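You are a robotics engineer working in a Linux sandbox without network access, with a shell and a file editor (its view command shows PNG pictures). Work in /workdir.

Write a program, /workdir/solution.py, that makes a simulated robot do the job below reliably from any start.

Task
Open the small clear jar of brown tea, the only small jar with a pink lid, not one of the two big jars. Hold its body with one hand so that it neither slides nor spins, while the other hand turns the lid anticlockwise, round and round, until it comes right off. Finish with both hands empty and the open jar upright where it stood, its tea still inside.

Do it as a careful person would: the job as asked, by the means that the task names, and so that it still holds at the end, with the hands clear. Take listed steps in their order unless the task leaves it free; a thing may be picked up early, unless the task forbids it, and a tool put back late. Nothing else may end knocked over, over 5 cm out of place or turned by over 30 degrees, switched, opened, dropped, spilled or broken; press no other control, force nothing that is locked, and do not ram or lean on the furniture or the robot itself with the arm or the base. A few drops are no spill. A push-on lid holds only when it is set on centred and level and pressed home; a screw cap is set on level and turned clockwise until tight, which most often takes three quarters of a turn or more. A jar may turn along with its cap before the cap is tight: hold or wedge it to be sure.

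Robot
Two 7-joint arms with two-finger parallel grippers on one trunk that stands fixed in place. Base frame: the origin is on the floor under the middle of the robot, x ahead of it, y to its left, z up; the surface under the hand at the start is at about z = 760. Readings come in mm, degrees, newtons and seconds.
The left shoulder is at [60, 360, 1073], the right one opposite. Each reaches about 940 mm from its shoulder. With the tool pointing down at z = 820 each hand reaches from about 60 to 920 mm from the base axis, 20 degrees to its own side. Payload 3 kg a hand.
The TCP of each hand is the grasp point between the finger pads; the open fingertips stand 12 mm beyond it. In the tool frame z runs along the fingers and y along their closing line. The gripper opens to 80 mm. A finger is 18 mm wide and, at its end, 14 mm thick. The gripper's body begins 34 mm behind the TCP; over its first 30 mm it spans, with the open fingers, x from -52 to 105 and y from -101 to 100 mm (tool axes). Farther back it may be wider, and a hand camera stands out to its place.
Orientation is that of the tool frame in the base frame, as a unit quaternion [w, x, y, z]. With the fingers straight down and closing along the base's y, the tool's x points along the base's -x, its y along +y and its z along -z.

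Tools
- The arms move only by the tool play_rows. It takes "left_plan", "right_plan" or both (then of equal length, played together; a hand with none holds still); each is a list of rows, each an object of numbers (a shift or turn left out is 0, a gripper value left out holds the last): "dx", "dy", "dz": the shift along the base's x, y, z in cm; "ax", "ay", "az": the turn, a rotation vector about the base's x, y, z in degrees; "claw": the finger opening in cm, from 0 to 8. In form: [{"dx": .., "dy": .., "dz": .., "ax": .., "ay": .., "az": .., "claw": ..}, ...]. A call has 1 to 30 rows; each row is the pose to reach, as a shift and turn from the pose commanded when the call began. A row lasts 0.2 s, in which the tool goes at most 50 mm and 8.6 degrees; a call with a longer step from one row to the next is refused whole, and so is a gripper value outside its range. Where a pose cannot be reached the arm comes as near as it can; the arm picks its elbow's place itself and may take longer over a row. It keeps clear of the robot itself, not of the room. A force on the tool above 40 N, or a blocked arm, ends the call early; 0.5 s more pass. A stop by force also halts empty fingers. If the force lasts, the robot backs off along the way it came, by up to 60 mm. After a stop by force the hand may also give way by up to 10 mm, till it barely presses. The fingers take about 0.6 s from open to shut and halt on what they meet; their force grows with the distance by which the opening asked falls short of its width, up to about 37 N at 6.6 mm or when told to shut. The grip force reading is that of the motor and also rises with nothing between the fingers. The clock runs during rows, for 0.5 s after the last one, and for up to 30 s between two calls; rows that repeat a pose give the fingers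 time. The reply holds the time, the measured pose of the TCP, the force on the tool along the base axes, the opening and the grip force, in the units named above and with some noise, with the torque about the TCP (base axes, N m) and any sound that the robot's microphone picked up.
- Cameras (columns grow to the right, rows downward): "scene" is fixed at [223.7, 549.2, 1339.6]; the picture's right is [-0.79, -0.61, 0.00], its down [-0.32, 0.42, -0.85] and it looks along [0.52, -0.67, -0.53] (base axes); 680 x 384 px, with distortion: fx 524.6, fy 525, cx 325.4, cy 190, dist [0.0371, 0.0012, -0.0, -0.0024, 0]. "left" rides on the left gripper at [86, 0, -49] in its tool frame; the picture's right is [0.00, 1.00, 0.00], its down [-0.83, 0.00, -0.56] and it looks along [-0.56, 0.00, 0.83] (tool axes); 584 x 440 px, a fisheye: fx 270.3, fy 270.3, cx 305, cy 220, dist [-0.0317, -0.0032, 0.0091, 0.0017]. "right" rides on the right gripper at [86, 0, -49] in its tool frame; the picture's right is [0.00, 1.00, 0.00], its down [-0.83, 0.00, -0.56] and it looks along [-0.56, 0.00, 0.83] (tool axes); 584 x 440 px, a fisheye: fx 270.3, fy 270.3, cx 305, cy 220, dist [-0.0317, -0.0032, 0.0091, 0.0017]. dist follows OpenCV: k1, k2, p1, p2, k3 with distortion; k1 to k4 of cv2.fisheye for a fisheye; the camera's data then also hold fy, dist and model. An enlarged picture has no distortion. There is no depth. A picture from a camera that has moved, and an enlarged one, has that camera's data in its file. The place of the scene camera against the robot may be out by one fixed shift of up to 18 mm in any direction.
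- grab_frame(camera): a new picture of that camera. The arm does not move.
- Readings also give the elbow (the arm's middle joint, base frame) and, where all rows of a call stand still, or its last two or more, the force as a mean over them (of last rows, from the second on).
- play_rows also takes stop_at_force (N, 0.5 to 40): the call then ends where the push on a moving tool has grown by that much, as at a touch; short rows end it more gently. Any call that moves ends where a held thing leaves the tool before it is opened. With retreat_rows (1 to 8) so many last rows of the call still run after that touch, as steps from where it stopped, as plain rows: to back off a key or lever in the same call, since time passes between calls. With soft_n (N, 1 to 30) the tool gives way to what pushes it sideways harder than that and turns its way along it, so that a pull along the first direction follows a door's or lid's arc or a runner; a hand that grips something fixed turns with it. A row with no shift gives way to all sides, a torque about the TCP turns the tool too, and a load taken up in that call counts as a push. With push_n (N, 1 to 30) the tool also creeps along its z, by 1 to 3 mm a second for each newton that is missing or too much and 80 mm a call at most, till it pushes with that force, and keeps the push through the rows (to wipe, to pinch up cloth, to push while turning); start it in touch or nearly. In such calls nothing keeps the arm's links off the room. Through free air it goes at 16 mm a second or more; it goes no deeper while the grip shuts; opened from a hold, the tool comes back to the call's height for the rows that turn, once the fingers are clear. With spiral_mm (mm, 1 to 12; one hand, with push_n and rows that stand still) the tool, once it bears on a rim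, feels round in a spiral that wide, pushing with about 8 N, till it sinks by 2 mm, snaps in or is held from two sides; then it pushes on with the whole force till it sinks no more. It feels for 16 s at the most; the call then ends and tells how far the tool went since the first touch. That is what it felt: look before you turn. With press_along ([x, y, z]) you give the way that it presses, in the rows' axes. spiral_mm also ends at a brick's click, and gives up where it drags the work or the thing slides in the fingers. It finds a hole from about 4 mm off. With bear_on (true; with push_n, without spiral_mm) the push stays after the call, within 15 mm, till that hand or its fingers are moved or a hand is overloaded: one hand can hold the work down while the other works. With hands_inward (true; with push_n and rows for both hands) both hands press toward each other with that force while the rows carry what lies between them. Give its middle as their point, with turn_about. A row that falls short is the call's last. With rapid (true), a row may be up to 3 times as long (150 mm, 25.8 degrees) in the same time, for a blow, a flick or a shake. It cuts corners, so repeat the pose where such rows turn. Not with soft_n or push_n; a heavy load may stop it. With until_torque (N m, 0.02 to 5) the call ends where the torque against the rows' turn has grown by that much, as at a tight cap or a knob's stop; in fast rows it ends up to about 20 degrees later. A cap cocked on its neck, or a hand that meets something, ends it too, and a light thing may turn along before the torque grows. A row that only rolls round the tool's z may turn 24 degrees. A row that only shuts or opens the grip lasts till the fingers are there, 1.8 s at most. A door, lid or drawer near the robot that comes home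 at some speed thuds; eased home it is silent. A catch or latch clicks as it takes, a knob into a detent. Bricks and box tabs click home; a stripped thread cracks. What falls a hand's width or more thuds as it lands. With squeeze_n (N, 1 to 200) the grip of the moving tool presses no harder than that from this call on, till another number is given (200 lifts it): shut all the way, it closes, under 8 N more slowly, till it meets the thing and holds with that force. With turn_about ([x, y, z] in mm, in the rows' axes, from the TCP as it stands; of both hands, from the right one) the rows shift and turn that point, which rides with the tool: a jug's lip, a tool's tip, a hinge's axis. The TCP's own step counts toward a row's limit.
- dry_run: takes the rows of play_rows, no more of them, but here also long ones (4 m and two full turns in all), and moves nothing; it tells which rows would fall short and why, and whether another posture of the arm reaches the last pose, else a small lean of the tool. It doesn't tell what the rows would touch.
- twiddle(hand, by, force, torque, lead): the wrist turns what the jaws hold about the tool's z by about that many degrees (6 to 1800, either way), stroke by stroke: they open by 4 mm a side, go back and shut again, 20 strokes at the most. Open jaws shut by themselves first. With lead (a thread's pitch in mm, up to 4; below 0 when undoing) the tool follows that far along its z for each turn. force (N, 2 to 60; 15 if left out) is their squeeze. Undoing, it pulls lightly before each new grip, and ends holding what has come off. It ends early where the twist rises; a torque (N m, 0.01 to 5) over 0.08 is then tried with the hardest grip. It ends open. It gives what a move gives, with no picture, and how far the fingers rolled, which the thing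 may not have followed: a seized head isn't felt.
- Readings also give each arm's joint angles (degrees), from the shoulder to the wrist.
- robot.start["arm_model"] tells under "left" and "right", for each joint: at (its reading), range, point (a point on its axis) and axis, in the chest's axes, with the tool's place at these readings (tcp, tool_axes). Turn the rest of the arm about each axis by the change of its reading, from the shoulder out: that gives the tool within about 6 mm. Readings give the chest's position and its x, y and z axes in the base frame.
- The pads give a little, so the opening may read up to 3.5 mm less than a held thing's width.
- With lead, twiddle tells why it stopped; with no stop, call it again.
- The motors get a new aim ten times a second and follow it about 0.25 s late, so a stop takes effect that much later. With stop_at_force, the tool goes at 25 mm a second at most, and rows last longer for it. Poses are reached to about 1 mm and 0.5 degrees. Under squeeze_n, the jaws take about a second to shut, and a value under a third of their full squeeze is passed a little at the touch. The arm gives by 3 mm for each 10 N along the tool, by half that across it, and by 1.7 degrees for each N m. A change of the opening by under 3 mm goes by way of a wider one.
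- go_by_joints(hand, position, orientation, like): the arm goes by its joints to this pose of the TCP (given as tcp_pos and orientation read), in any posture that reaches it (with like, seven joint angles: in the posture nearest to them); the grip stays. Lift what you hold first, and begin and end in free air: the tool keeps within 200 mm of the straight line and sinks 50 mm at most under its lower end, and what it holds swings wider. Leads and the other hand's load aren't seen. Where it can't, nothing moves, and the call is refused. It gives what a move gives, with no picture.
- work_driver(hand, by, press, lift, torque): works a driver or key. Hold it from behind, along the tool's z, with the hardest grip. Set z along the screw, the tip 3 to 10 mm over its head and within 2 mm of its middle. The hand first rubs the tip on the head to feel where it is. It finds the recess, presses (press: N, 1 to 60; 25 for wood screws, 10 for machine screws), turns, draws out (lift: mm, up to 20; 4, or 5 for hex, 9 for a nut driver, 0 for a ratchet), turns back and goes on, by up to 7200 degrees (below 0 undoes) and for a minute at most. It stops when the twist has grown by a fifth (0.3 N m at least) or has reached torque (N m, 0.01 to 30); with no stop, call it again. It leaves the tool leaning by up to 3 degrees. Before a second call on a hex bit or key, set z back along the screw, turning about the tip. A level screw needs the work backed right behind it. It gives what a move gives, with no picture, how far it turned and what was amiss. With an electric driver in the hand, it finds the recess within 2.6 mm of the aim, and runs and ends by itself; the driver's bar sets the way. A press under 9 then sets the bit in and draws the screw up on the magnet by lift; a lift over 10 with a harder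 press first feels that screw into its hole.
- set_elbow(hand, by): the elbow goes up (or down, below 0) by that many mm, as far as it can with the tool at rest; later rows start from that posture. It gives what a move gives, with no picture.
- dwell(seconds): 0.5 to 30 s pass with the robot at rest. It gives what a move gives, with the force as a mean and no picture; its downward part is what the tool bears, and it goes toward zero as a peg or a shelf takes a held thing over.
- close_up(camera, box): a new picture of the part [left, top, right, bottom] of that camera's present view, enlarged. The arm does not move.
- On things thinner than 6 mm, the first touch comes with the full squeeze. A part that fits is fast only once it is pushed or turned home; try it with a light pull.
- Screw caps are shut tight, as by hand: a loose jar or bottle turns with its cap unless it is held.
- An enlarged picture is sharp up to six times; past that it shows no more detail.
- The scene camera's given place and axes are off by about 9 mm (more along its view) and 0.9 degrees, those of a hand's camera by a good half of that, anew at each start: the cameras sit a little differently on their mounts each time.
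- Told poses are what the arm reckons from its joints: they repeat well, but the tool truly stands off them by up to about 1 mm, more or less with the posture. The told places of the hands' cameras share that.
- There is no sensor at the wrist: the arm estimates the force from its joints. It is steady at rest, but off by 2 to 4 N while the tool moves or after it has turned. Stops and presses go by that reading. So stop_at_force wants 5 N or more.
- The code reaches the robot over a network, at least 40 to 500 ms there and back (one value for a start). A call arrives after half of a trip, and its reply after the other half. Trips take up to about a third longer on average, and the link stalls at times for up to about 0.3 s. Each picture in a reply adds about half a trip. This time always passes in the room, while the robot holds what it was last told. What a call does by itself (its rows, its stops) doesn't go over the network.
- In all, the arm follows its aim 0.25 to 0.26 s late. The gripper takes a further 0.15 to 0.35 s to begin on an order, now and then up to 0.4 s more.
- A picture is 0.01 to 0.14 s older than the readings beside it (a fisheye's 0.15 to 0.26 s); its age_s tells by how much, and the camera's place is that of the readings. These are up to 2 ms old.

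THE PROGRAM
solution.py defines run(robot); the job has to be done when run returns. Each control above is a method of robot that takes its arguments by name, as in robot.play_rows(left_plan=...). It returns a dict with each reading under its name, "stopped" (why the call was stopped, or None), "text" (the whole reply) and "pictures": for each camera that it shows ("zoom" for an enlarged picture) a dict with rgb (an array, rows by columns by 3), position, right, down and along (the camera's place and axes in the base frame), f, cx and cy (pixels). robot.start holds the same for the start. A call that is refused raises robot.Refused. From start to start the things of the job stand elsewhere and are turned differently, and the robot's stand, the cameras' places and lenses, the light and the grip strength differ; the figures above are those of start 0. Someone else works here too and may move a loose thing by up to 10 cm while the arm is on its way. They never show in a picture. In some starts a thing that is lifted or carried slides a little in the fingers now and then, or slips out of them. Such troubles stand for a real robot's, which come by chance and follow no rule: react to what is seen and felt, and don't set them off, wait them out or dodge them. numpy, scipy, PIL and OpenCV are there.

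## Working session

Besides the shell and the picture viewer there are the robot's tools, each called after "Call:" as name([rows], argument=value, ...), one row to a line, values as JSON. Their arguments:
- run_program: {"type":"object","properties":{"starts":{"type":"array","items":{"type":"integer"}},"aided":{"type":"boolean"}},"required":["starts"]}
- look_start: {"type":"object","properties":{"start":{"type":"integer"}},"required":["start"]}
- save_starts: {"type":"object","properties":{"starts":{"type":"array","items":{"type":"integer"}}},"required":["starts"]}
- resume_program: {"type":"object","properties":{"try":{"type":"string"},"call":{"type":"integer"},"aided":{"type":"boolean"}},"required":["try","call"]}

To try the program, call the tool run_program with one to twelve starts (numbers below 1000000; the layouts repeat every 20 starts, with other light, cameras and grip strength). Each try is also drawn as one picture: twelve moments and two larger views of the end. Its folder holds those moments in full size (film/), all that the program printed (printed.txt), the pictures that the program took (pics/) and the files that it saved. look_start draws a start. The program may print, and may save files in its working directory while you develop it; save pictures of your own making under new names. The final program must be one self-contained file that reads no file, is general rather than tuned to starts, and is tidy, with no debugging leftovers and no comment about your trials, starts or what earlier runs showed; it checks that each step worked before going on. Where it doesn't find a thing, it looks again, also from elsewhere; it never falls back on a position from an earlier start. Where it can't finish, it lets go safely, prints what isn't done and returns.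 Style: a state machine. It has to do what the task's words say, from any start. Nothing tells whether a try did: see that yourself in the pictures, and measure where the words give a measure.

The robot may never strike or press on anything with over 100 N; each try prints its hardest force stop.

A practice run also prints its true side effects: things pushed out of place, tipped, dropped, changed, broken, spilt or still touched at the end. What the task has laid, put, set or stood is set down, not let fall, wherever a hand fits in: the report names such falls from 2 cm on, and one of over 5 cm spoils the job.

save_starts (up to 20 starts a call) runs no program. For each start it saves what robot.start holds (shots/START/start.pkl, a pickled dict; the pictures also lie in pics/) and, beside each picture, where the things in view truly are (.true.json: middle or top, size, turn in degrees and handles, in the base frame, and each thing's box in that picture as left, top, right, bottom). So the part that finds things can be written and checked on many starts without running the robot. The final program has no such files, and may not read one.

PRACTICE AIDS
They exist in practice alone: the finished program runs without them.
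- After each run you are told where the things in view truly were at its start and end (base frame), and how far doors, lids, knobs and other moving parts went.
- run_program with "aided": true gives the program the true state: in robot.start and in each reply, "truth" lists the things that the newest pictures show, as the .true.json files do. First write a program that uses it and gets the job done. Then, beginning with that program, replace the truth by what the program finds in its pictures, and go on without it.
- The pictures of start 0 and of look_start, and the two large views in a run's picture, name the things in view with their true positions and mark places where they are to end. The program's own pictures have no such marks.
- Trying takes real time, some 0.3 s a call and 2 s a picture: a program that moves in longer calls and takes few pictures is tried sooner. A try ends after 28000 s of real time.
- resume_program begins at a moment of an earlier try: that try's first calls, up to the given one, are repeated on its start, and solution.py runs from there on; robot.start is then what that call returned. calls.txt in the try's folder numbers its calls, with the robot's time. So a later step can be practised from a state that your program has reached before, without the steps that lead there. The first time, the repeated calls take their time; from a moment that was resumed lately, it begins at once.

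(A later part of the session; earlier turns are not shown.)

View /tmp/m.png

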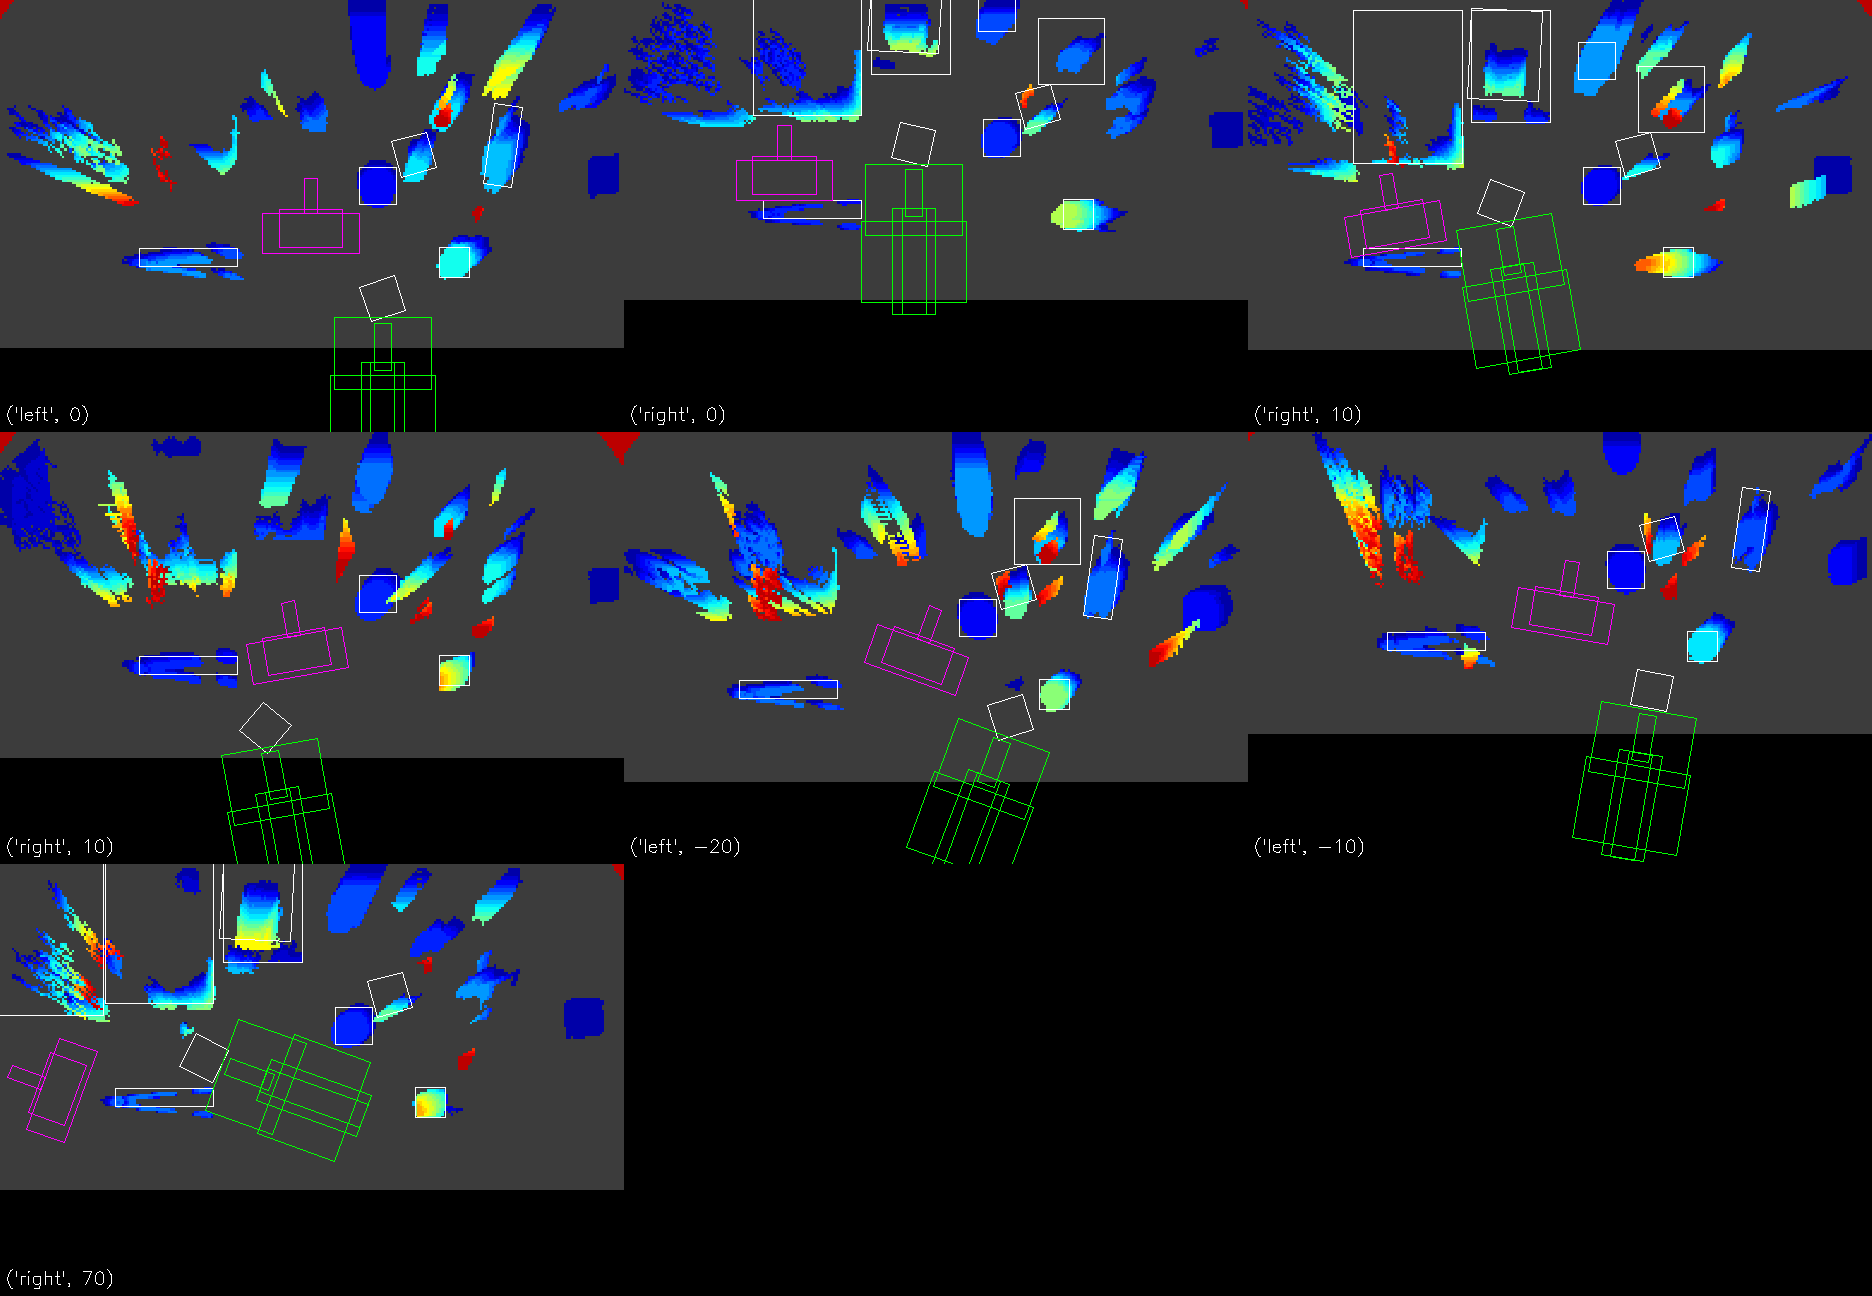

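```bash
cd /workdir/dev && cat p0_head.py p1_motion.py p2_vision.py
```

```text
"""Open the small tea jar with the pink lid.

One hand grips the body from the side. The other unscrews the lid from above in
short anticlockwise strokes and lays it on a free patch of the table. The jar is
only 4 mm narrower than the open jaws, so each hand camera is first calibrated
on the lid itself. Lengths are in mm and angles in degrees, in the base frame.
"""
import copy
from dataclasses import dataclass

import cv2
import numpy as np
from scipy import ndimage
from scipy.optimize import least_squares
from scipy.spatial.transform import Rotation

SIDE = {"left": 1, "right": -1}
OTHER = {"left": "right", "right": "left"}
UP = np.array([0.0, 0.0, 1.0])

TABLE_Z = 760.0
JAR_RADIUS = 37.5           # of body and lid alike
JAR_HEIGHT = 107.0          # to the top of the shut lid
LID_HEIGHT = 14.5
LID_BEVEL = 1.5
THREAD_PITCH = 4.0
GRIPPED_WIDTH = 73.0        # what the opening reads on the body or the lid
OPEN_WIDTH = 80.0

# Heights of a TCP over the table.
HOLD_HEIGHT = 73.0
HOVER_HEIGHT = 185.0        # all of a hand is clear of the jar's top
SWING_HEIGHT = 290.0        # the same, however the hand turns
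LOOK_HEIGHT = 360.0

HOLD_BACK = 7.5             # the holder's TCP stops short of the jar's axis, to spare its palm
HOLD_LEAN = 2.0             # leans the holder's camera away from the turning hand
STAND_OFF = 65.0            # where the holder comes down, behind the jar's axis
HALF_STROKE = 30.0          # more would bring the turning hand near the holder's camera
GUARD_FORCE = 12.0


class Trouble(Exception):
    """A step did not work."""


# ------------------------------------------------------------------ geometry

def unit(vectors):
    return vectors / (np.linalg.norm(vectors, axis=-1, keepdims=True) + 1e-12)


def skew(vector):
    x, y, z = vector
    return np.array([[0, -z, y], [z, 0, -x], [-y, x, 0]])


def turn(axis, degrees):
    cross, angle = skew(axis), np.radians(degrees)
    return np.eye(3) + np.sin(angle) * cross + (1 - np.cos(angle)) * cross @ cross


def turn_between(start, end):
    """Rotation vector, in degrees, that takes one set of axes to another."""
    return np.degrees(Rotation.from_matrix(end @ start.T).as_rotvec())


def pointing_down(camera_heading):
    """Tool axes with the fingers down and the camera standing out toward that heading."""
    return turn(UP, camera_heading) @ np.diag([1.0, -1.0, -1.0])


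def pointing_level(heading):
    """Tool axes with the fingers toward that heading and the camera on top, leaning back."""
    return pointing_down(heading) @ turn([0, 1, 0], 90 + HOLD_LEAN)


def above(point, height):
    """The point at that height over the table, straight above or below the given one."""
    return np.array([point[0], point[1], TABLE_Z + height])


class Arm:
    """Kinematics of one arm, from the model that the robot reports."""

    def __init__(self, start, hand):
        model = start["arm_model"][hand]
        chest, origin = np.array(start["chest axes"]).T, np.array(start["chest position"])
        self.rest = np.array(model["at"])
        self.low, self.high = np.array(model["range"]).T
        self.points = np.array(model["point"]) @ chest.T + origin
        self.hinges = unit(np.array(model["axis"]) @ chest.T)
        self.tcp = chest @ model["tcp"] + origin
        self.tool = chest @ np.array(model["tool_axes"]).T

    def forward(self, angles):
        """TCP, tool axes, and a point on and the axis of each joint."""
        rotation, shift, points, hinges = np.eye(3), np.zeros(3), [], []
        for point, hinge, change in zip(self.points, self.hinges, angles - self.rest):
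            points.append(rotation @ point + shift)
            hinges.append(rotation @ hinge)
            step = turn(hinge, change)
            shift = shift + rotation @ (point - step @ point)
            rotation = rotation @ step
        return rotation @ self.tcp + shift, rotation @ self.tool, np.array(points), np.array(hinges)

    def solve(self, position, axes, seed):
        """Joint angles near the seed that reach the pose, or None."""
        angles = np.array(seed, float)
        middle, half = (self.high + self.low) / 2, (self.high - self.low) / 2
        for comfort in [0.3] * 30 + [0.0] * 8:
            tcp, tool, points, hinges = self.forward(angles)
            error = np.r_[(position - tcp) / 300, np.radians(turn_between(tool, axes))]
            jacobian = np.vstack([np.cross(hinges, tcp - points).T / 300, hinges.T])
            inverse = jacobian.T @ np.linalg.inv(jacobian @ jacobian.T + 1e-3 * np.eye(6))
            off_limits = -comfort * ((angles - middle) / half) ** 7
            step = inverse @ error + (np.eye(7) - inverse @ jacobian) @ off_limits
            step /= max(1.0, np.abs(step).max() / 0.3)
            angles = np.clip(angles + np.degrees(step), self.low, self.high)
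        return angles if np.linalg.norm(error) < 3e-3 else None

    def elbow_up(self, hand, position, axes):
        """The posture with the elbow up and the wrist above the tool, or None."""
        reach = position - 200 * axes[:, 2] - self.points[0]
        bearing = np.degrees(np.arctan2(reach[1], reach[0]))
        level = abs(axes[2, 2]) < 0.5
        facing = axes[:, 2] if level else axes[:, 0]
        inward = -SIDE[hand]
        twist = inward * (np.degrees(np.arctan2(facing[1], facing[0])) - bearing)
        if level:
            wrist = [100 * np.sign(np.sin(np.radians(twist))), 85, 0]
        else:
            wrist = [0, 55, 135 - (twist - 45) % 360]
        return self.solve(position, axes, [inward * bearing, 25, 0, 120] + wrist)

    def joint_margin(self, angles):
        return np.minimum(angles - self.low, self.high - angles).min()

    def skeleton(self, angles):
        """Points along the links, from the shoulder to the back of the wrist."""
        tcp, tool, points, _ = self.forward(angles)
        corners = np.vstack([points[1:5], tcp - 207 * tool[:, 2]])
        return np.vstack([np.linspace(a, b, 12) for a, b in zip(corners, corners[1:])])


# ------------------------------------------------------------------ moving

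class Rig:
    """The robot, with its latest readings and the pose last commanded for each hand."""

    def __init__(self, robot):
        self.robot = robot
        self.readings = dict(robot.start)
        self.arms = {hand: Arm(robot.start, hand) for hand in SIDE}
        self.aim = {hand: self.pose(hand) for hand in SIDE}

    def call(self, control, **arguments):
        try:
            reply = getattr(self.robot, control)(**arguments)
        except self.robot.Refused as refusal:
            raise Trouble(f"{control} was refused: {refusal}") from refusal
        self.readings.update(reply)
        return reply

    def pose(self, hand):
        quaternion = np.roll(self.readings[f"{hand}_orientation"], -1)
        return self.position(hand), Rotation.from_quat(quaternion).as_matrix()

    def position(self, hand):
        return np.array(self.readings[f"{hand}_tcp_pos"], float)

    def force(self, hand):
        return np.array(self.readings[f"{hand}_ft_force"], float)

    def opening(self, hand):
        return self.readings[f"{hand}_gripper_width"]

    def holds(self, hand):
        """Whether the jaws are shut on something as wide as the jar or its lid."""
        return abs(self.opening(hand) - GRIPPED_WIDTH) < 4

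    def view(self, camera):
        return View(self.call("grab_frame", camera=camera)["pictures"][camera])

    def jaws(self, hand, opening):
        self.call("play_rows", **{f"{hand}_plan": [{"claw": opening / 10}] * 2})

    def try_move(self, hand, position, axes=None, step=30.0, roll=8.0, **options):
        """Go straight to the pose and settle. Returns None, or why the hand isn't there."""
        start, start_axes = self.aim[hand]
        axes = start_axes if axes is None else axes
        shift, rotation = position - start, turn_between(start_axes, axes)
        count = int(max(np.linalg.norm(shift) / step, np.linalg.norm(rotation) / roll)) + 1
        per_row = np.r_[shift / 10, rotation] / count
        while count:
            length = min(count, 28)
            count -= length
            rows = [dict(zip(("dx", "dy", "dz", "ax", "ay", "az"), (per_row * k).tolist()))
                    for k in [*range(1, length + 1), length]]
            stopped = self.call("play_rows", **{f"{hand}_plan": rows}, **options)["stopped"]
            if stopped:
                break
        return self.arrived(hand, position, axes, stopped)

    def arrived(self, hand, position, axes, stopped):
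        reached, reached_axes = self.pose(hand)
        if not stopped and (np.linalg.norm(reached - position) > 6
                            or np.linalg.norm(turn_between(reached_axes, axes)) > 6):
            stopped = "it fell short"
        self.aim[hand] = (reached, reached_axes) if stopped else (position, axes)
        return stopped

    def move(self, hand, position, axes=None, **options):
        stopped = self.try_move(hand, position, axes, **options)
        if stopped:
            raise Trouble(f"the {hand} hand did not arrive: {stopped}")

    def feel(self, hand, position, axes=None):
        """Move slowly, giving up at a touch."""
        self.move(hand, position, axes, stop_at_force=GUARD_FORCE)

    def swing(self, hand, position, axes, angles=None):
        """Go by the joints, high above the things, into the given or the elbow-up posture."""
        if angles is None:
            angles = self.arms[hand].elbow_up(hand, position, axes)
        if angles is None:
            raise Trouble(f"the {hand} hand cannot reach {np.round(position)}")
        quaternion = np.roll(Rotation.from_matrix(axes).as_quat(), 1)
        reply = self.call("go_by_joints", hand=hand, position=position.tolist(),
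                          orientation=quaternion.tolist(), like=angles.tolist())
        stopped = self.arrived(hand, position, axes, reply["stopped"])
        if stopped:
            raise Trouble(f"the {hand} hand did not arrive: {stopped}")


# ------------------------------------------------------------------ seeing the lid

class View:
    """A picture with its camera's model and told place."""

    def __init__(self, picture):
        self.rgb = np.asarray(picture["rgb"], np.float32)
        self.origin = np.array(picture["position"], float)
        self.axes = np.array([picture[k] for k in ("right", "down", "along")], float).T
        self.focal = picture["f"]
        self.matrix = np.array([[self.focal, 0, picture["cx"]],
                                [0, picture.get("fy", self.focal), picture["cy"]],
                                [0, 0, 1]], float)
        self.dist = np.array(picture.get("dist", np.zeros(4)), float)
        self.lens = cv2.fisheye if picture.get("model") == "fisheye" else cv2

    def corrected(self, shift, rotation):
        view = copy.copy(self)
        view.origin, view.axes = self.origin + shift, rotation @ self.axes
        return view

    def rays(self, pixels):
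        pixels = np.array(pixels, float).reshape(-1, 1, 2)
        flat = self.lens.undistortPoints(pixels, self.matrix, self.dist)[:, 0]
        return unit(np.c_[flat, np.ones(len(flat))] @ self.axes.T)

    def project(self, points):
        """Pixels of the points; those behind the camera land outside the picture."""
        local = (np.reshape(points, (-1, 3)) - self.origin) @ self.axes
        zero = np.zeros(3)
        pixels = self.lens.projectPoints(local[:, None], zero, zero, self.matrix, self.dist)[0]
        return np.where(local[:, 2:] > 1, pixels[:, 0], -10.0)

    def colours(self, pixels):
        pixels = pixels.astype(np.float32)
        return cv2.remap(self.rgb, pixels[..., 0], pixels[..., 1], cv2.INTER_LINEAR)


def pink_patches(view):
    """Contours of the pink regions, with the glare that lies on them."""
    red, green, blue = cv2.split(cv2.GaussianBlur(view.rgb, (0, 0), 0.8))
    pink = (red - green > 8 + 0.10 * red) & (blue - green > 3 + 0.2 * (red - green))
    pink &= red > 0.88 * blue
    glare = (red > 235) & (blue > 215) & (red >= green) & (blue >= green)
    mask = ndimage.binary_propagation(ndimage.binary_opening(pink), mask=pink | glare)
    mask = ndimage.binary_opening(mask, iterations=2).astype(np.uint8)
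    contours = cv2.findContours(mask, cv2.RETR_EXTERNAL, cv2.CHAIN_APPROX_NONE)[0]
    return [c for c in contours if cv2.contourArea(c) > 100]


def outline(view, contour):
    """Sub-pixel edge points and outward normals round a patch's convex hull."""
    hull = cv2.convexHull(contour)[:, 0].astype(float)
    hull = np.vstack([hull, hull[:1]])
    length = np.r_[0, np.cumsum(np.linalg.norm(np.diff(hull, axis=0), axis=1))]
    stations = np.linspace(0, length[-1], 90, endpoint=False)
    points = np.stack([np.interp(stations, length, hull[:, k]) for k in (0, 1)], axis=1)
    normals = unit((np.roll(points, -2, 0) - np.roll(points, 2, 0))[:, ::-1] * [1, -1])
    normals *= np.sign(np.sum(normals * (points - points.mean(0))))

    offsets = np.arange(-5, 5.01, 0.25)
    profiles = view.colours(points[:, None] + offsets[:, None] * normals[:, None])
    slope = np.linalg.norm(ndimage.gaussian_filter1d(profiles, 2.5, axis=1, order=1), axis=2)
    peak = offsets[np.argmax(slope * np.exp(-(offsets / 3.5) ** 2), axis=1)]
    weight = slope ** 3 * (np.abs(offsets - peak[:, None]) <= 1.5) + 1e-9
    shift = weight @ offsets / weight.sum(axis=1)
    height, width = view.rgb.shape[:2]
    usable = (slope.max(axis=1) > 1) & np.all((points > 4) & (points < [width - 5, height - 5]), 1)
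    return (points + shift[:, None] * normals)[usable], normals[usable], usable.mean()


def miss_distance(origin, rays, top):
    """By how much each ray passes outside a level lid whose top is centred at `top`."""
    run = rays[:, :2] / np.maximum(-rays[:, 2:], 0.02)
    toward, to_top = top[:2] - origin[:2], origin[2] - top[2]
    nearest = run @ toward / (np.sum(run ** 2, axis=1) + 1e-9)
    drop = np.clip(nearest, to_top + LID_BEVEL, to_top + LID_HEIGHT)
    wall = np.linalg.norm(run * drop[:, None] - toward, axis=1)
    face = np.linalg.norm(run * to_top - toward, axis=1) + LID_BEVEL
    return np.minimum(wall, face) - JAR_RADIUS


class Sighting:
    """A pink patch, and where a level lid of the small jar's size would have that outline."""

    def __init__(self, view, contour):
        self.origin, self.focal = view.origin, view.focal
        points, normals, self.share = outline(view, contour)
        self.top, self.support = None, 0.0
        if self.share < 0.4:
            return
        self.rays, self.outer_rays = view.rays(points), view.rays(points + normals)
        middle = unit(self.rays.mean(axis=0))
        if middle[2] > -0.15:
            return
        spread = np.percentile(np.linalg.norm(self.rays - middle, axis=1), 90)
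        guess = self.origin + middle * JAR_RADIUS / spread + UP * LID_HEIGHT / 2
        self.top = robust_fit(self.pixel_errors, guess)
        self.support = self.confirmed(self.pixel_errors(self.top))

    def pixel_errors(self, top, shift=0.0, rotation=np.eye(3)):
        """Misfit of the outline, were the camera shifted and turned by so much."""
        origin = self.origin + shift
        miss = miss_distance(origin, self.rays @ rotation.T, top)
        per_pixel = np.abs(miss_distance(origin, self.outer_rays @ rotation.T, top) - miss)
        return miss / np.maximum(per_pixel, 0.5 * np.linalg.norm(top - origin) / self.focal)

    def confirmed(self, errors):
        """The share of the whole outline that fits."""
        return self.share * np.mean(np.abs(errors) < 1.3)


def robust_fit(errors, guess):
    for scale in (8.0, 2.0, 0.5):
        guess = least_squares(errors, guess, loss="cauchy", f_scale=scale, max_nfev=30).x
    return guess


def sight_lids(view, height, tolerance):
    """The lids in view whose apparent size puts their top at that height, best first."""
    sightings = [Sighting(view, contour) for contour in pink_patches(view)]
    fitting = [s for s in sightings
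               if s.support > 0.45 and abs(s.top[2] - TABLE_Z - height) < tolerance]
    return sorted(fitting, key=lambda s: -s.support)


def agreed_jar(views):
    """Where several views see the small jar's lid, or None.

    A big lid taken for a small one seems to be elsewhere from each viewpoint.
    """
    sightings = [s for view in views for s in sight_lids(view, JAR_HEIGHT, 35)]
    pairs = [(a.support + b.support, (a.top + b.top) / 2)
             for a in sightings for b in sightings
             if np.linalg.norm(a.origin - b.origin) > 200
             and np.linalg.norm((a.top - b.top)[:2]) < 35]
    return max(pairs, key=lambda pair: pair[0])[1] if pairs else None


def mount_error(mount, tool):
    """A camera's shift and turn on its hand (six numbers, tool axes), in base axes."""
    return tool @ mount[:3], Rotation.from_rotvec(tool @ np.radians(mount[3:])).as_matrix()


def fit_mount(sightings, tools):
    """The mount error and lid top that explain all sightings, or None if they disagree."""
    def outline_errors(unknowns):
        top, mount, swell = unknowns[:3], unknowns[3:9], unknowns[9]
        return [sighting.pixel_errors(top, *mount_error(mount, tool)) - swell
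                for sighting, tool in zip(sightings, tools)]

    def errors(unknowns):
        expected = np.r_[TABLE_Z + JAR_HEIGHT, np.zeros(7)]
        spread = np.array([1.0, 6.0, 6.0, 6.0, 0.4, 0.4, 0.4, 0.3])
        # Repeated and scaled down, the priors stay clear of the loss's outlier range.
        priors = np.tile((unknowns[2:] - expected) / spread / 10, 100)
        return np.concatenate([*outline_errors(unknowns), priors])

    top = np.mean([sighting.top for sighting in sightings], axis=0)
    unknowns = robust_fit(errors, np.r_[top, np.zeros(7)])
    if all(sighting.confirmed(misfit) > 0.6 * sighting.support
           for sighting, misfit in zip(sightings, outline_errors(unknowns))):
        return unknowns[3:9], unknowns[:3]
    return None
```

```bash
cd /workdir/dev && cat p3_plan.py && cat e4.py && cat load.py && ls . ../runs
```

```text
# ------------------------------------------------------------------ seeing what is in the way

class TableMap:
    """Where the table begins and how high things stand on it, carved from hand views.

    Things differ from the dark table by being coloured or pale. Glare is pale too,
    but lies elsewhere in each view.
    """

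    CELL = 5.0
    CORNER = np.array([150.0, -650.0])
    SHAPE = (180, 260)
    LEVELS = np.arange(0.0, 121.0, CELL)

    def __init__(self, shots, jar):
        """shots: for each picture, its corrected view and its hand's position and axes."""
        self.xy = self.CORNER + self.CELL * np.stack(np.indices(self.SHAPE), axis=-1)
        self.origins = [view.origin for view, _, _ in shots]
        self.visible, coloured, pale = map(np.array, zip(*(self.lay_flat(*s) for s in shots)))
        self.inland = self.beyond_edge(coloured.sum(0) / np.maximum(self.visible.sum(0), 1))
        table = self.inland > 15
        self.visible &= table
        mapped = table & (np.linalg.norm(self.xy - jar[:2], axis=2) > JAR_RADIUS + 20)
        self.height = np.maximum(self.heights(coloured, mapped), self.heights(pale, mapped))
        self.height[mapped & ~self.visible.any(axis=0)] = self.LEVELS[-1]
        # A gap above a thing is surer than one beside it, so it counts threefold.
        air = (self.LEVELS > self.height[..., None]) | (self.height[..., None] == 0)
        self.room = ndimage.distance_transform_edt(air, self.CELL * np.array([1, 1, 3]))
        self.room -= np.maximum(self.height[..., None] - self.LEVELS, 0)

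    def lay_flat(self, view, position, axes):
        """Which cells of the table plane a view sees, and sees coloured or pale."""
        points = np.dstack([self.xy, np.full(self.SHAPE, TABLE_Z)])
        pixels = view.project(points).reshape(*self.SHAPE, 2)
        rays = unit(points - view.origin)
        visible = np.all((pixels > 2) & (pixels < np.array(view.rgb.shape[1::-1]) - 3), axis=2)
        visible &= (rays @ view.axes[:, 2] > 0.5) & (rays[..., 2] < -0.35)
        eye, rays = (view.origin - position) @ axes, rays @ axes
        at_fingers = eye + rays * eye[0] / np.maximum(-rays[..., :1], 1e-3)
        across, along = np.abs(at_fingers[..., 1]), at_fingers[..., 2]
        visible &= (along > -22) & ~((along < 26) & (across > 28) & (across < 80))

        colours = view.colours(pixels)
        colours /= np.median(colours[visible], axis=0) + 1
        bright, dim = colours.max(axis=2), colours.min(axis=2)
        coloured = (bright - dim > 0.35 * bright + 0.1) & (colours[..., 2] < 0.85 * bright)
        surround = cv2.medianBlur(np.clip(40 * dim, 0, 255).astype(np.uint8), 31) / 40
        pale = (dim > 1.4 * surround + 0.3) & ~coloured
        return visible, visible & coloured, visible & ndimage.binary_closing(pale, iterations=2)

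    def beyond_edge(self, coloured_share):
        """Each cell's distance from the near edge, the line where the coloured floor ends."""
        seen, best = self.visible.any(axis=0), None
        for angle in np.radians(np.arange(-20, 20.1, 1)):
            depth = self.xy @ [np.cos(angle), np.sin(angle)]
            bins = np.arange(self.CORNER[0], 600, self.CELL)
            amount = np.histogram(depth[seen], bins, weights=coloured_share[seen])[0]
            fall = np.convolve(amount, [-1] * 5 + [1] * 5, "valid")
            if best is None or fall.max() > best[0]:
                best = fall.max(), depth - bins[np.argmax(fall) + 5]
        return best[1]

    def heights(self, marks, mapped):
        """Top of the things whose cells most views see marked.

        Views from above leave a false cone over a thing. It is cut off at twice the
        height where the thing is widest.
        """
        solid = np.zeros((*self.SHAPE, len(self.LEVELS)), bool)
        for index, level in enumerate(self.LEVELS):
            seen, marked = np.zeros(self.SHAPE), np.zeros(self.SHAPE)
            for origin, visible, mark in zip(self.origins, self.visible, marks):
                stretch = (origin[2] - TABLE_Z) / (origin[2] - TABLE_Z - level)
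                verdict = self.lookup(visible * (1 + mark), origin[:2] + (self.xy - origin[:2]) * stretch)
                seen += verdict > 0
                marked += verdict > 1
            solid[..., index] = mapped & (marked >= 0.5 * seen + 1)
        height = np.zeros(self.SHAPE)
        labels, _ = ndimage.label(solid, np.ones((3, 3, 3)))
        for label, box in enumerate(ndimage.find_objects(labels), 1):
            thing, levels = labels[box] == label, self.LEVELS[box[2]]
            areas = thing.sum(axis=(0, 1)) * self.CELL ** 2
            if areas.max() > 300:
                widest = np.average(levels, weights=(areas / areas.max()) ** 8)
                tops = (thing * (levels <= 2 * widest) * np.maximum(levels, self.CELL)).max(axis=2)
                height[box[:2]] = np.maximum(height[box[:2]], tops)
        return height

    def lookup(self, grid, points, mode="constant"):
        index = np.moveaxis((points[..., :2] - self.CORNER) / self.CELL, -1, 0)
        return ndimage.map_coordinates(grid, index, order=0, mode=mode)

    def clearance(self, centres, heading, parts):
        """For each centre, how far the parts round it stay from things; below 0 if they meet."""
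        least = np.full(len(centres), np.inf)
        for back, front, half_width, underside in parts:
            patch = np.mgrid[back:front:13j, -half_width:half_width:13j].reshape(2, -1).T
            points = centres[:, None, :2] + patch @ turn(UP, heading)[:2, :2].T
            room = self.lookup(self.room[..., round(underside / self.CELL)], points, "nearest")
            least = np.minimum(least, room.min(axis=1))
        return least


# ------------------------------------------------------------------ planning

# Outlines as (back, front, half width, height of the underside over the table).
# The holding hand, from the jar's middle, with its way in: body, box under it, wrist, links.
HOLDER_PARTS = ((-190, -41, 101, 42), (-150, -52, 18, 18), (-355, -133, 25, 20),
                (-355, -133, 45, 30), (-330, -160, 110, 60))
# The hand that lays the lid down, from the lid's middle: lid and fingers, body, camera.
LAYER_PARTS = ((-40, 40, 66, 6), (-52, 32, 101, 45), (32, 105, 14, 52))


@dataclass
class Plan:
    holder: str
    heading: float          # of the holder's fingers, and of the turner's camera mid-stroke
    lid_spot: np.ndarray

    @property
    def turner(self):
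        return OTHER[self.holder]

    @property
    def ahead(self):
        return turn(UP, self.heading)[:, 0]


def shortfall(value, least, ample):
    """A cost: 0 at an ample value, 1 at the least that will do, infinite below that."""
    return np.where(value < least, np.inf, np.clip((ample - value) / (ample - least), 0, 1) ** 2)


def gap_between(skeleton, other):
    return np.linalg.norm(skeleton[:, None] - other, axis=2).min()


def posture_cost(arms, jar, holder, heading):
    """How cramped the two arms are at the jar, and the holding arm's skeleton there."""
    turner, ahead = OTHER[holder], turn(UP, heading)[:, 0]
    poses = [(holder, above(jar - back * ahead, height), pointing_level(heading))
             for back, height in ((HOLD_BACK, HOLD_HEIGHT), (STAND_OFF, SWING_HEIGHT))]
    poses += [(turner, above(jar, height), pointing_down(heading + roll))
              for roll, height in ((-HALF_STROKE, HOVER_HEIGHT), (HALF_STROKE, JAR_HEIGHT))]
    margins, skeletons = [], []
    for hand, position, axes in poses:
        angles = arms[hand].elbow_up(hand, position, axes)
        if angles is None:
            return np.inf, None
        if not skeletons:
            wrist_rise = arms[hand].forward(angles)[2][4, 2] - position[2]
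        margins.append(arms[hand].joint_margin(angles))
        skeletons.append(arms[hand].skeleton(angles))
    cost = (shortfall(min(margins), 10, 35) + shortfall(wrist_rise, 55, 75)
            + shortfall(gap_between(skeletons[0], skeletons[-1]), 170, 240))
    return cost, skeletons[0]


def choose_lid_spot(arms, table, jar, holder, heading, holder_skeleton):
    """The cost and place of the best bare patch near the jar, clear of the holding hand."""
    offsets = np.mgrid[-200:301:15, -345:346:15].reshape(2, -1).T
    spots = jar[:2] + offsets @ turn(UP, heading)[:2, :2].T
    room = table.clearance(spots, heading, LAYER_PARTS)
    for back, front, half_width, _ in LAYER_PARTS:
        for other in (*HOLDER_PARTS, (-41, JAR_RADIUS, 66)):
            along = np.maximum(offsets[:, 0] + back - other[1], other[0] - offsets[:, 0] - front)
            across = np.abs(offsets[:, 1]) - half_width - other[2]
            room = np.minimum(room, np.hypot(np.maximum(along, 0), np.maximum(across, 0)))
    turner = OTHER[holder]
    reach = np.linalg.norm(spots - arms[turner].points[0, :2], axis=1)
    costs = (shortfall(room, 15, 50) + shortfall(table.lookup(table.inland, spots), 60, 130)
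             + shortfall(800 - reach, 20, 80) + np.linalg.norm(offsets, axis=1) / 600)
    for index in np.argsort(costs)[:25]:
        if not np.isfinite(costs[index]):
            break
        angles = arms[turner].elbow_up(turner, above(spots[index], 0), pointing_down(heading))
        if (angles is not None and arms[turner].joint_margin(angles) > 10
                and gap_between(arms[turner].skeleton(angles), holder_skeleton) > 220):
            return costs[index], above(spots[index], 0)
    return np.inf, None


def choose_plan(arms, table, jar, ruled_out):
    """Which hand holds the jar, from which side, and where the lid goes; None if no way is free."""
    options = []
    for holder, side in SIDE.items():
        for heading in side * np.arange(-110.0, 51.0, 10.0):
            room = table.clearance(jar[None], heading, HOLDER_PARTS)[0]
            cost = 8 * shortfall(room, -15, 45) + abs(heading) / 200
            cost += sum(hand == holder and abs(old - heading) < 25 for hand, old in ruled_out)
            if np.isfinite(cost):
                options.append((cost, holder, heading))
    best, least = None, np.inf
    for cost, holder, heading in sorted(options):
        if cost >= least:
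            break
        cramp, skeleton = posture_cost(arms, jar, holder, heading)
        if cost + cramp < least:
            spot_cost, spot = choose_lid_spot(arms, table, jar, holder, heading, skeleton)
            if cost + cramp + spot_cost < least:
                best, least = Plan(holder, heading, spot), cost + cramp + spot_cost
    return best

def run(robot):
    import json
    np.set_printoptions(precision=1,suppress=True,linewidth=200)
    rig=Rig(robot); log=[]; state={}
    def jar(o):
        for t in o.get('truth',[]):
            if 'filled brown' in t['name']: state['jar']=np.array(t['centre'])
        return state['jar']
    jar(robot.start)
    def look(h,tag):
        o=rig.call('grab_frame',camera=h); j=jar(o); p,R=rig.pose(h)
        log.append(dict(hand=h,tag=tag,tcp=p.tolist(),R=R.tolist(),jar=j.tolist(),truth=o['truth']))
        print(tag,h,rig.readings['time_s'],j,p-rig.aim[h][0],rig.readings[h+'_joint angles'])
        json.dump(log,open('log.json','w'))
    def park(h): rig.move(h,np.array([400,SIDE[h]*480,1100.]),pointing_down(180))
    for h in SIDE: rig.move(h,above(rig.position(h),360))
    for h in sorted(SIDE,key=lambda h:SIDE[h]*rig.position(h)[1]):
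        rig.move(h,np.array([450,SIDE[h]*240,1120.]),pointing_down(180))
    for h in SIDE: look(h,'survey')
    holder='right' if state['jar'][1]>0 else 'left'
    for h in (OTHER[holder],holder):
        park(OTHER[h])
        for off,z in((0,270),(85,190),(-85,190),(0,150)):
            back=(rig.arms[h].points[0]-state['jar'])[:2]; gap=max(0,np.linalg.norm(back)-700); st=state['jar'][:2]+gap*unit(back)
            a=pointing_down(np.degrees(np.arctan2(back[1],back[0]))+off); rig.move(h,above(st,z+.6*gap),a); look(h,'cal')
    h=holder
    rig.move(h,above(st,290))
    A=pointing_level(SIDE[h]*(-5)); fw=unit(A[:,2]*[1,1,0])
    rig.swing(h,above(state['jar']-65*fw,290),A); look(h,'high')
    rig.move(h,above(state['jar']-65*fw,185)); look(h,'mid')
    rig.feel(h,above(state['jar']-65*fw,90)); look(h,'low')
    rig.move(h,above(state['jar']-40*fw,90)); look(h,'near')
import json,glob,os,time
for f in ('p0_head.py','p1_motion.py','p2_vision.py','p3_plan.py'):
    if os.path.exists(f): exec(open(f).read())
np.set_printoptions(precision=1,suppress=True,linewidth=200)
def pic(f):
    p=json.load(open(f[:-3]+'json')); p['rgb']=cv2.imread(f)[:,:,::-1]; return p
def load(run):
    log=json.load(open(run+'/log.json')); fs=[f for f in sorted(glob.glob(run+'/pics/*t.png')) if '000_' not in f]
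    assert len(fs)==len(log)
    for l,f in zip(log,fs): l['pic']=pic(f); l['file']=f; l['R']=np.array(l['R']); l['tcp']=np.array(l['tcp'])
    return log
RUNS=['../runs/005_start1']+sorted(glob.glob('../runs/006_*'))
.:
cam.py
e1.py
e2.py
e3.py
e4.py
exp_lib.py
kin.py
load.py
mont.py
p0_head.py
p1_motion.py
p2_vision.py
p3_plan.py
showfit.py
t1.py
t2.py
t3.py
t4.py
t5.py
t6.py

../runs:
002_start5
003_start5
004_start5
005_start1
005_start10
005_start9
006_start10
006_start12
006_start13
006_start18
006_start6
006_start9
```

```bash
cd /workdir/dev && cat t6.py t5.py e3.py exp_lib.py; ls ../runs/004_start5 ../runs/004_start5/*/ | head -60; cat ../runs/004_start5/calls.txt | cut -c1-200 | head -60
```

```text
exec(open('load.py').read())
import pickle
st=pickle.load(open('../shots/0/start.pkl','rb')); arms={h:Arm(st,h) for h in SIDE}
def draw(M,jar,plan,truth=()):
    im=cv2.applyColorMap((M.height*2).astype(np.uint8),cv2.COLORMAP_JET); im[M.height==0]=60; im[M.inland<0]=0
    im=cv2.resize(im,None,fx=2.4,fy=2.4,interpolation=0)
    def poly(B,c): cv2.polylines(im,[(((B-M.CORNER)/M.CELL+.5)*2.4)[:,::-1].astype(np.int32)],True,c,1)
    for t in truth:
        poly(np.array([[1,1],[1,-1],[-1,-1],[-1,1]])*np.array(t['size'][:2])/2@turn(UP,t.get('yaw',0))[:2,:2].T+t['centre'][:2],(255,255,255))
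    if plan:
        for c,parts,col in((jar,HOLDER_PARTS,(0,255,0)),(plan.lid_spot,LAYER_PARTS,(255,0,255))):
            for b,f,w,_ in parts: poly(np.array([[b,w],[f,w],[f,-w],[b,-w]])@turn(UP,plan.heading)[:2,:2].T+c[:2],col)
    im=im[::-1,::-1].copy(); cv2.putText(im,str(plan and (plan.holder,int(plan.heading))),(5,420),0,.6,(255,255,255),1); return im
if __name__=='__main__':
  out=[]
  for run in RUNS:
    log=load(run); shots=[]
    for h in SIDE:
        L=[l for l in log if l['hand']==h and l['tag']=='cal']
        m,top=fit_mount([sight_lids(View(l['pic']),107,35)[0] for l in L],[l['R'] for l in L])
        shots+=[(View(l['pic']).corrected(*mount_error(m,l['R'])),l['tcp'],l['R']) for l in log if l['hand']==h and l['tag'] in('cal','survey')]
    t0=time.time(); M=TableMap(shots,top); t1=time.time(); plan=choose_plan(arms,M,top,[]); print(run,t1-t0,time.time()-t1,plan)
    out.append(draw(M,top,plan,{str(t['centre']):t for l in log for t in l['truth'] if 'size' in t and t['size'][2]>5}.values()))
  while len(out)%3: out.append(out[0]*0)
  cv2.imwrite('/tmp/m.png',np.vstack([np.hstack(out[i:i+3]) for i in range(0,len(out),3)]))
exec(open('load.py').read())
import pickle
for run in RUNS:
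    log=load(run); T=np.r_[log[-1]['jar'][:2],867]
    print(run,agreed_jar([View(l['pic']) for l in log[:2]])-T)
    for h in SIDE:
        L=[l for l in log if l['hand']==h and l['tag']=='cal']; t0=time.time()
        S=[sight_lids(View(l['pic']),107,35)[0] for l in L]
        r=fit_mount(S,[l['R'] for l in L]); m,top=r
        print('  ',h,m,top-T,'%.1fs'%(time.time()-t0),end=' || ')
        for l in log:
            if l['hand']==h and l['tag']!='survey':
                s=sight_lids(View(l['pic']).corrected(*mount_error(m,l['R'])),107,35)
                print(l['tag'][0],*['%s%.2f'%(x.top-T,x.support) for x in s[:1]],end=' ')
        print()
def run(robot):
    x=X(robot)
    jar=np.array([388,-35.])
    def tr():
        o=robot.grab_frame(camera='left')
        print('   TRUTH',[(t['name'][:6],t['centre'],t['yaw'],t['tilt'],t['foot_top_z']) for t in o['truth'] if abs(t['centre'][0]-388)<30 and 'yaw' in t])
    x.move('right',np.r_[jar,866],down(150))
    for i in range(16):
        o=x.call('play_rows',right_plan=[{'claw':0}]); x.show('%d shut'%i,'right',o); x.show('   ','left',o)
        o=x.call('play_rows',right_plan=[{'az':a,'dz':0.05*a/60} for a in range(5,61,5)]); x.show('turn','right',o); x.show('   ','left',o)
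        if 'sound' in o['text'] : print(o['text'])
        o=x.call('play_rows',right_plan=[{'dz':.1},{'dz':.2},{'dz':.3},{'dz':.3},{'dz':.3},{'dz':.3}]); x.show('pull','right',o); x.show('   ','left',o)
        print([ (k,v) for k,v in o.items() if 'mean' in k or 'sound' in k or 'hear' in k])
        tr()
        o=x.call('play_rows',right_plan=[{'dz':-.15},{'dz':-.3}])
        o=x.call('play_rows',right_plan=[{'claw':8}]+[{'az':-a} for a in range(10,61,10)]); x.show('back','right',o)
import cv2
np.set_printoptions(precision=1,suppress=True,linewidth=200)
def down(yaw):
    return rot([0,0,1],yaw)@np.diag([-1.,1,-1])
def quat(R): return np.roll(Rot.from_matrix(R).as_quat(),1).tolist()
class X:
    def __init__(s,robot):
        s.r=robot; s.last=dict(robot.start); s.arm={h:Arm(robot.start,h) for h in('left','right')} if 'arm_model' in robot.start else None
    def call(s,name,**k):
        o=getattr(s.r,name)(**k); s.last.update(o); return o
    def pose(s,h): return np.array(s.last[h+'_tcp_pos']),Rot.from_quat(np.roll(s.last[h+'_orientation'],-1)).as_matrix()
    def rows(s,h,p,R,step=25,ang=7):
        p0,R0=s.pose(h); d=p-p0; v=np.degrees(Rot.from_matrix(R@R0.T).as_rotvec())
        n=int(max(1,np.ceil(np.linalg.norm(d)/step),np.ceil(np.linalg.norm(v)/ang))); n=min(n,30)
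        return [dict(zip(('dx','dy','dz','ax','ay','az'),map(float,np.r_[d/10,v]*(i+1)/n))) for i in range(n)]
    def move(s,h,p,R,step=25,ang=7,**k):
        o=s.call('play_rows',**{h+'_plan':s.rows(h,p,R,step,ang)},**k); s.show('move',h,o); return o
    def show(s,t,h,o):
        print(t,h,o['time_s'],o['stopped'],[o.get(h+k) for k in('_tcp_pos','_ft_force','_torque','_gripper_width','_finger_force','_joint angles')],list(o.get('pictures',{})))
    def joints(s,h,p,R,seed):
        q,e=s.arm[h].ik(p,R,seed); print('ik',q,e)
        o=s.call('go_by_joints',hand=h,position=list(map(float,p)),orientation=quat(R),like=q.tolist()); s.show('joints',h,o); return o
    def zoom(s,p,half=70):
        c=s.r.start['pictures']['scene']; d=p-c['position']; u=c['cx']+c['f']*(d@c['right'])/(d@c['along']); v=c['cy']+c['f']*(d@c['down'])/(d@c['along'])
        return s.r.close_up(camera='scene',box=[int(max(0,u-half*1.4)),int(max(0,v-half)),int(min(680,u+half*1.4)),int(min(384,v+half))])
../runs/004_start5:
calls.txt
film
film.png
pics
printed.txt
solution.py

../runs/004_start5/film/:
00_38s.png
01_49s.png
02_67s.png
03_79s.png
04_90s.png
05_102s.png
06_120s.png
07_136s.png
08_155s.png
09_174s.png
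10_208s.png
11_226s.png

../runs/004_start5/pics/:
041_left.json
041_left.png
049_left.json
049_left.png
057_left.json
057_left.png
065_left.json
065_left.png
073_left.json
073_left.png
080_left.json
080_left.png
088_left.json
088_left.png
096_left.json
096_left.png
103_left.json
103_left.png
110_left.json
110_left.png
118_left.json
118_left.png
125_left.json
125_left.png
132_left.json
132_left.png
139_left.json
139_left.png
146_left.json
146_left.png
153_left.json
153_left.png
1 1.7 s play_rows
2 5.2 s go_by_joints
3 7.0 s play_rows
4 11.8 s play_rows
5 12.1 s close_up
6 12.6 s grab_frame
7 16.1 s play_rows
8 16.4 s grab_frame
9 18.5 s play_rows
10 18.8 s close_up
11 23.7 s go_by_joints
12 27.2 s play_rows
13 27.5 s grab_frame
14 28.0 s dry_run
15 28.4 s dry_run
16 28.7 s dry_run
17 29.0 s dry_run
18 29.3 s dry_run
19 29.6 s dry_run
20 30.0 s dry_run
21 30.3 s dry_run
22 30.6 s dry_run
23 37.5 s play_rows
24 38.0 s close_up
25 38.5 s grab_frame
26 40.4 s play_rows
27 42.2 s play_rows
28 44.1 s play_rows
29 47.3 s play_rows
30 49.3 s play_rows
31 49.6 s grab_frame
32 51.0 s play_rows
33 53.6 s play_rows
34 55.6 s play_rows
35 58.8 s play_rows
36 60.8 s play_rows
37 61.2 s grab_frame
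38 62.5 s play_rows
39 65.0 s play_rows
40 67.3 s play_rows
41 70.5 s play_rows
42 72.5 s play_rows
43 72.8 s grab_frame
44 74.2 s play_rows
45 76.8 s play_rows
46 78.7 s play_rows
47 82.1 s play_rows
48 84.1 s play_rows
49 84.4 s grab_frame
50 85.8 s play_rows
51 88.7 s play_rows
52 90.5 s play_rows
53 93.7 s play_rows
54 95.7 s play_rows
55 96.1 s grab_frame
56 97.4 s play_rows
57 100.0 s play_rows
58 102.0 s play_rows
59 105.2 s play_rows
60 107.2 s play_rows
```

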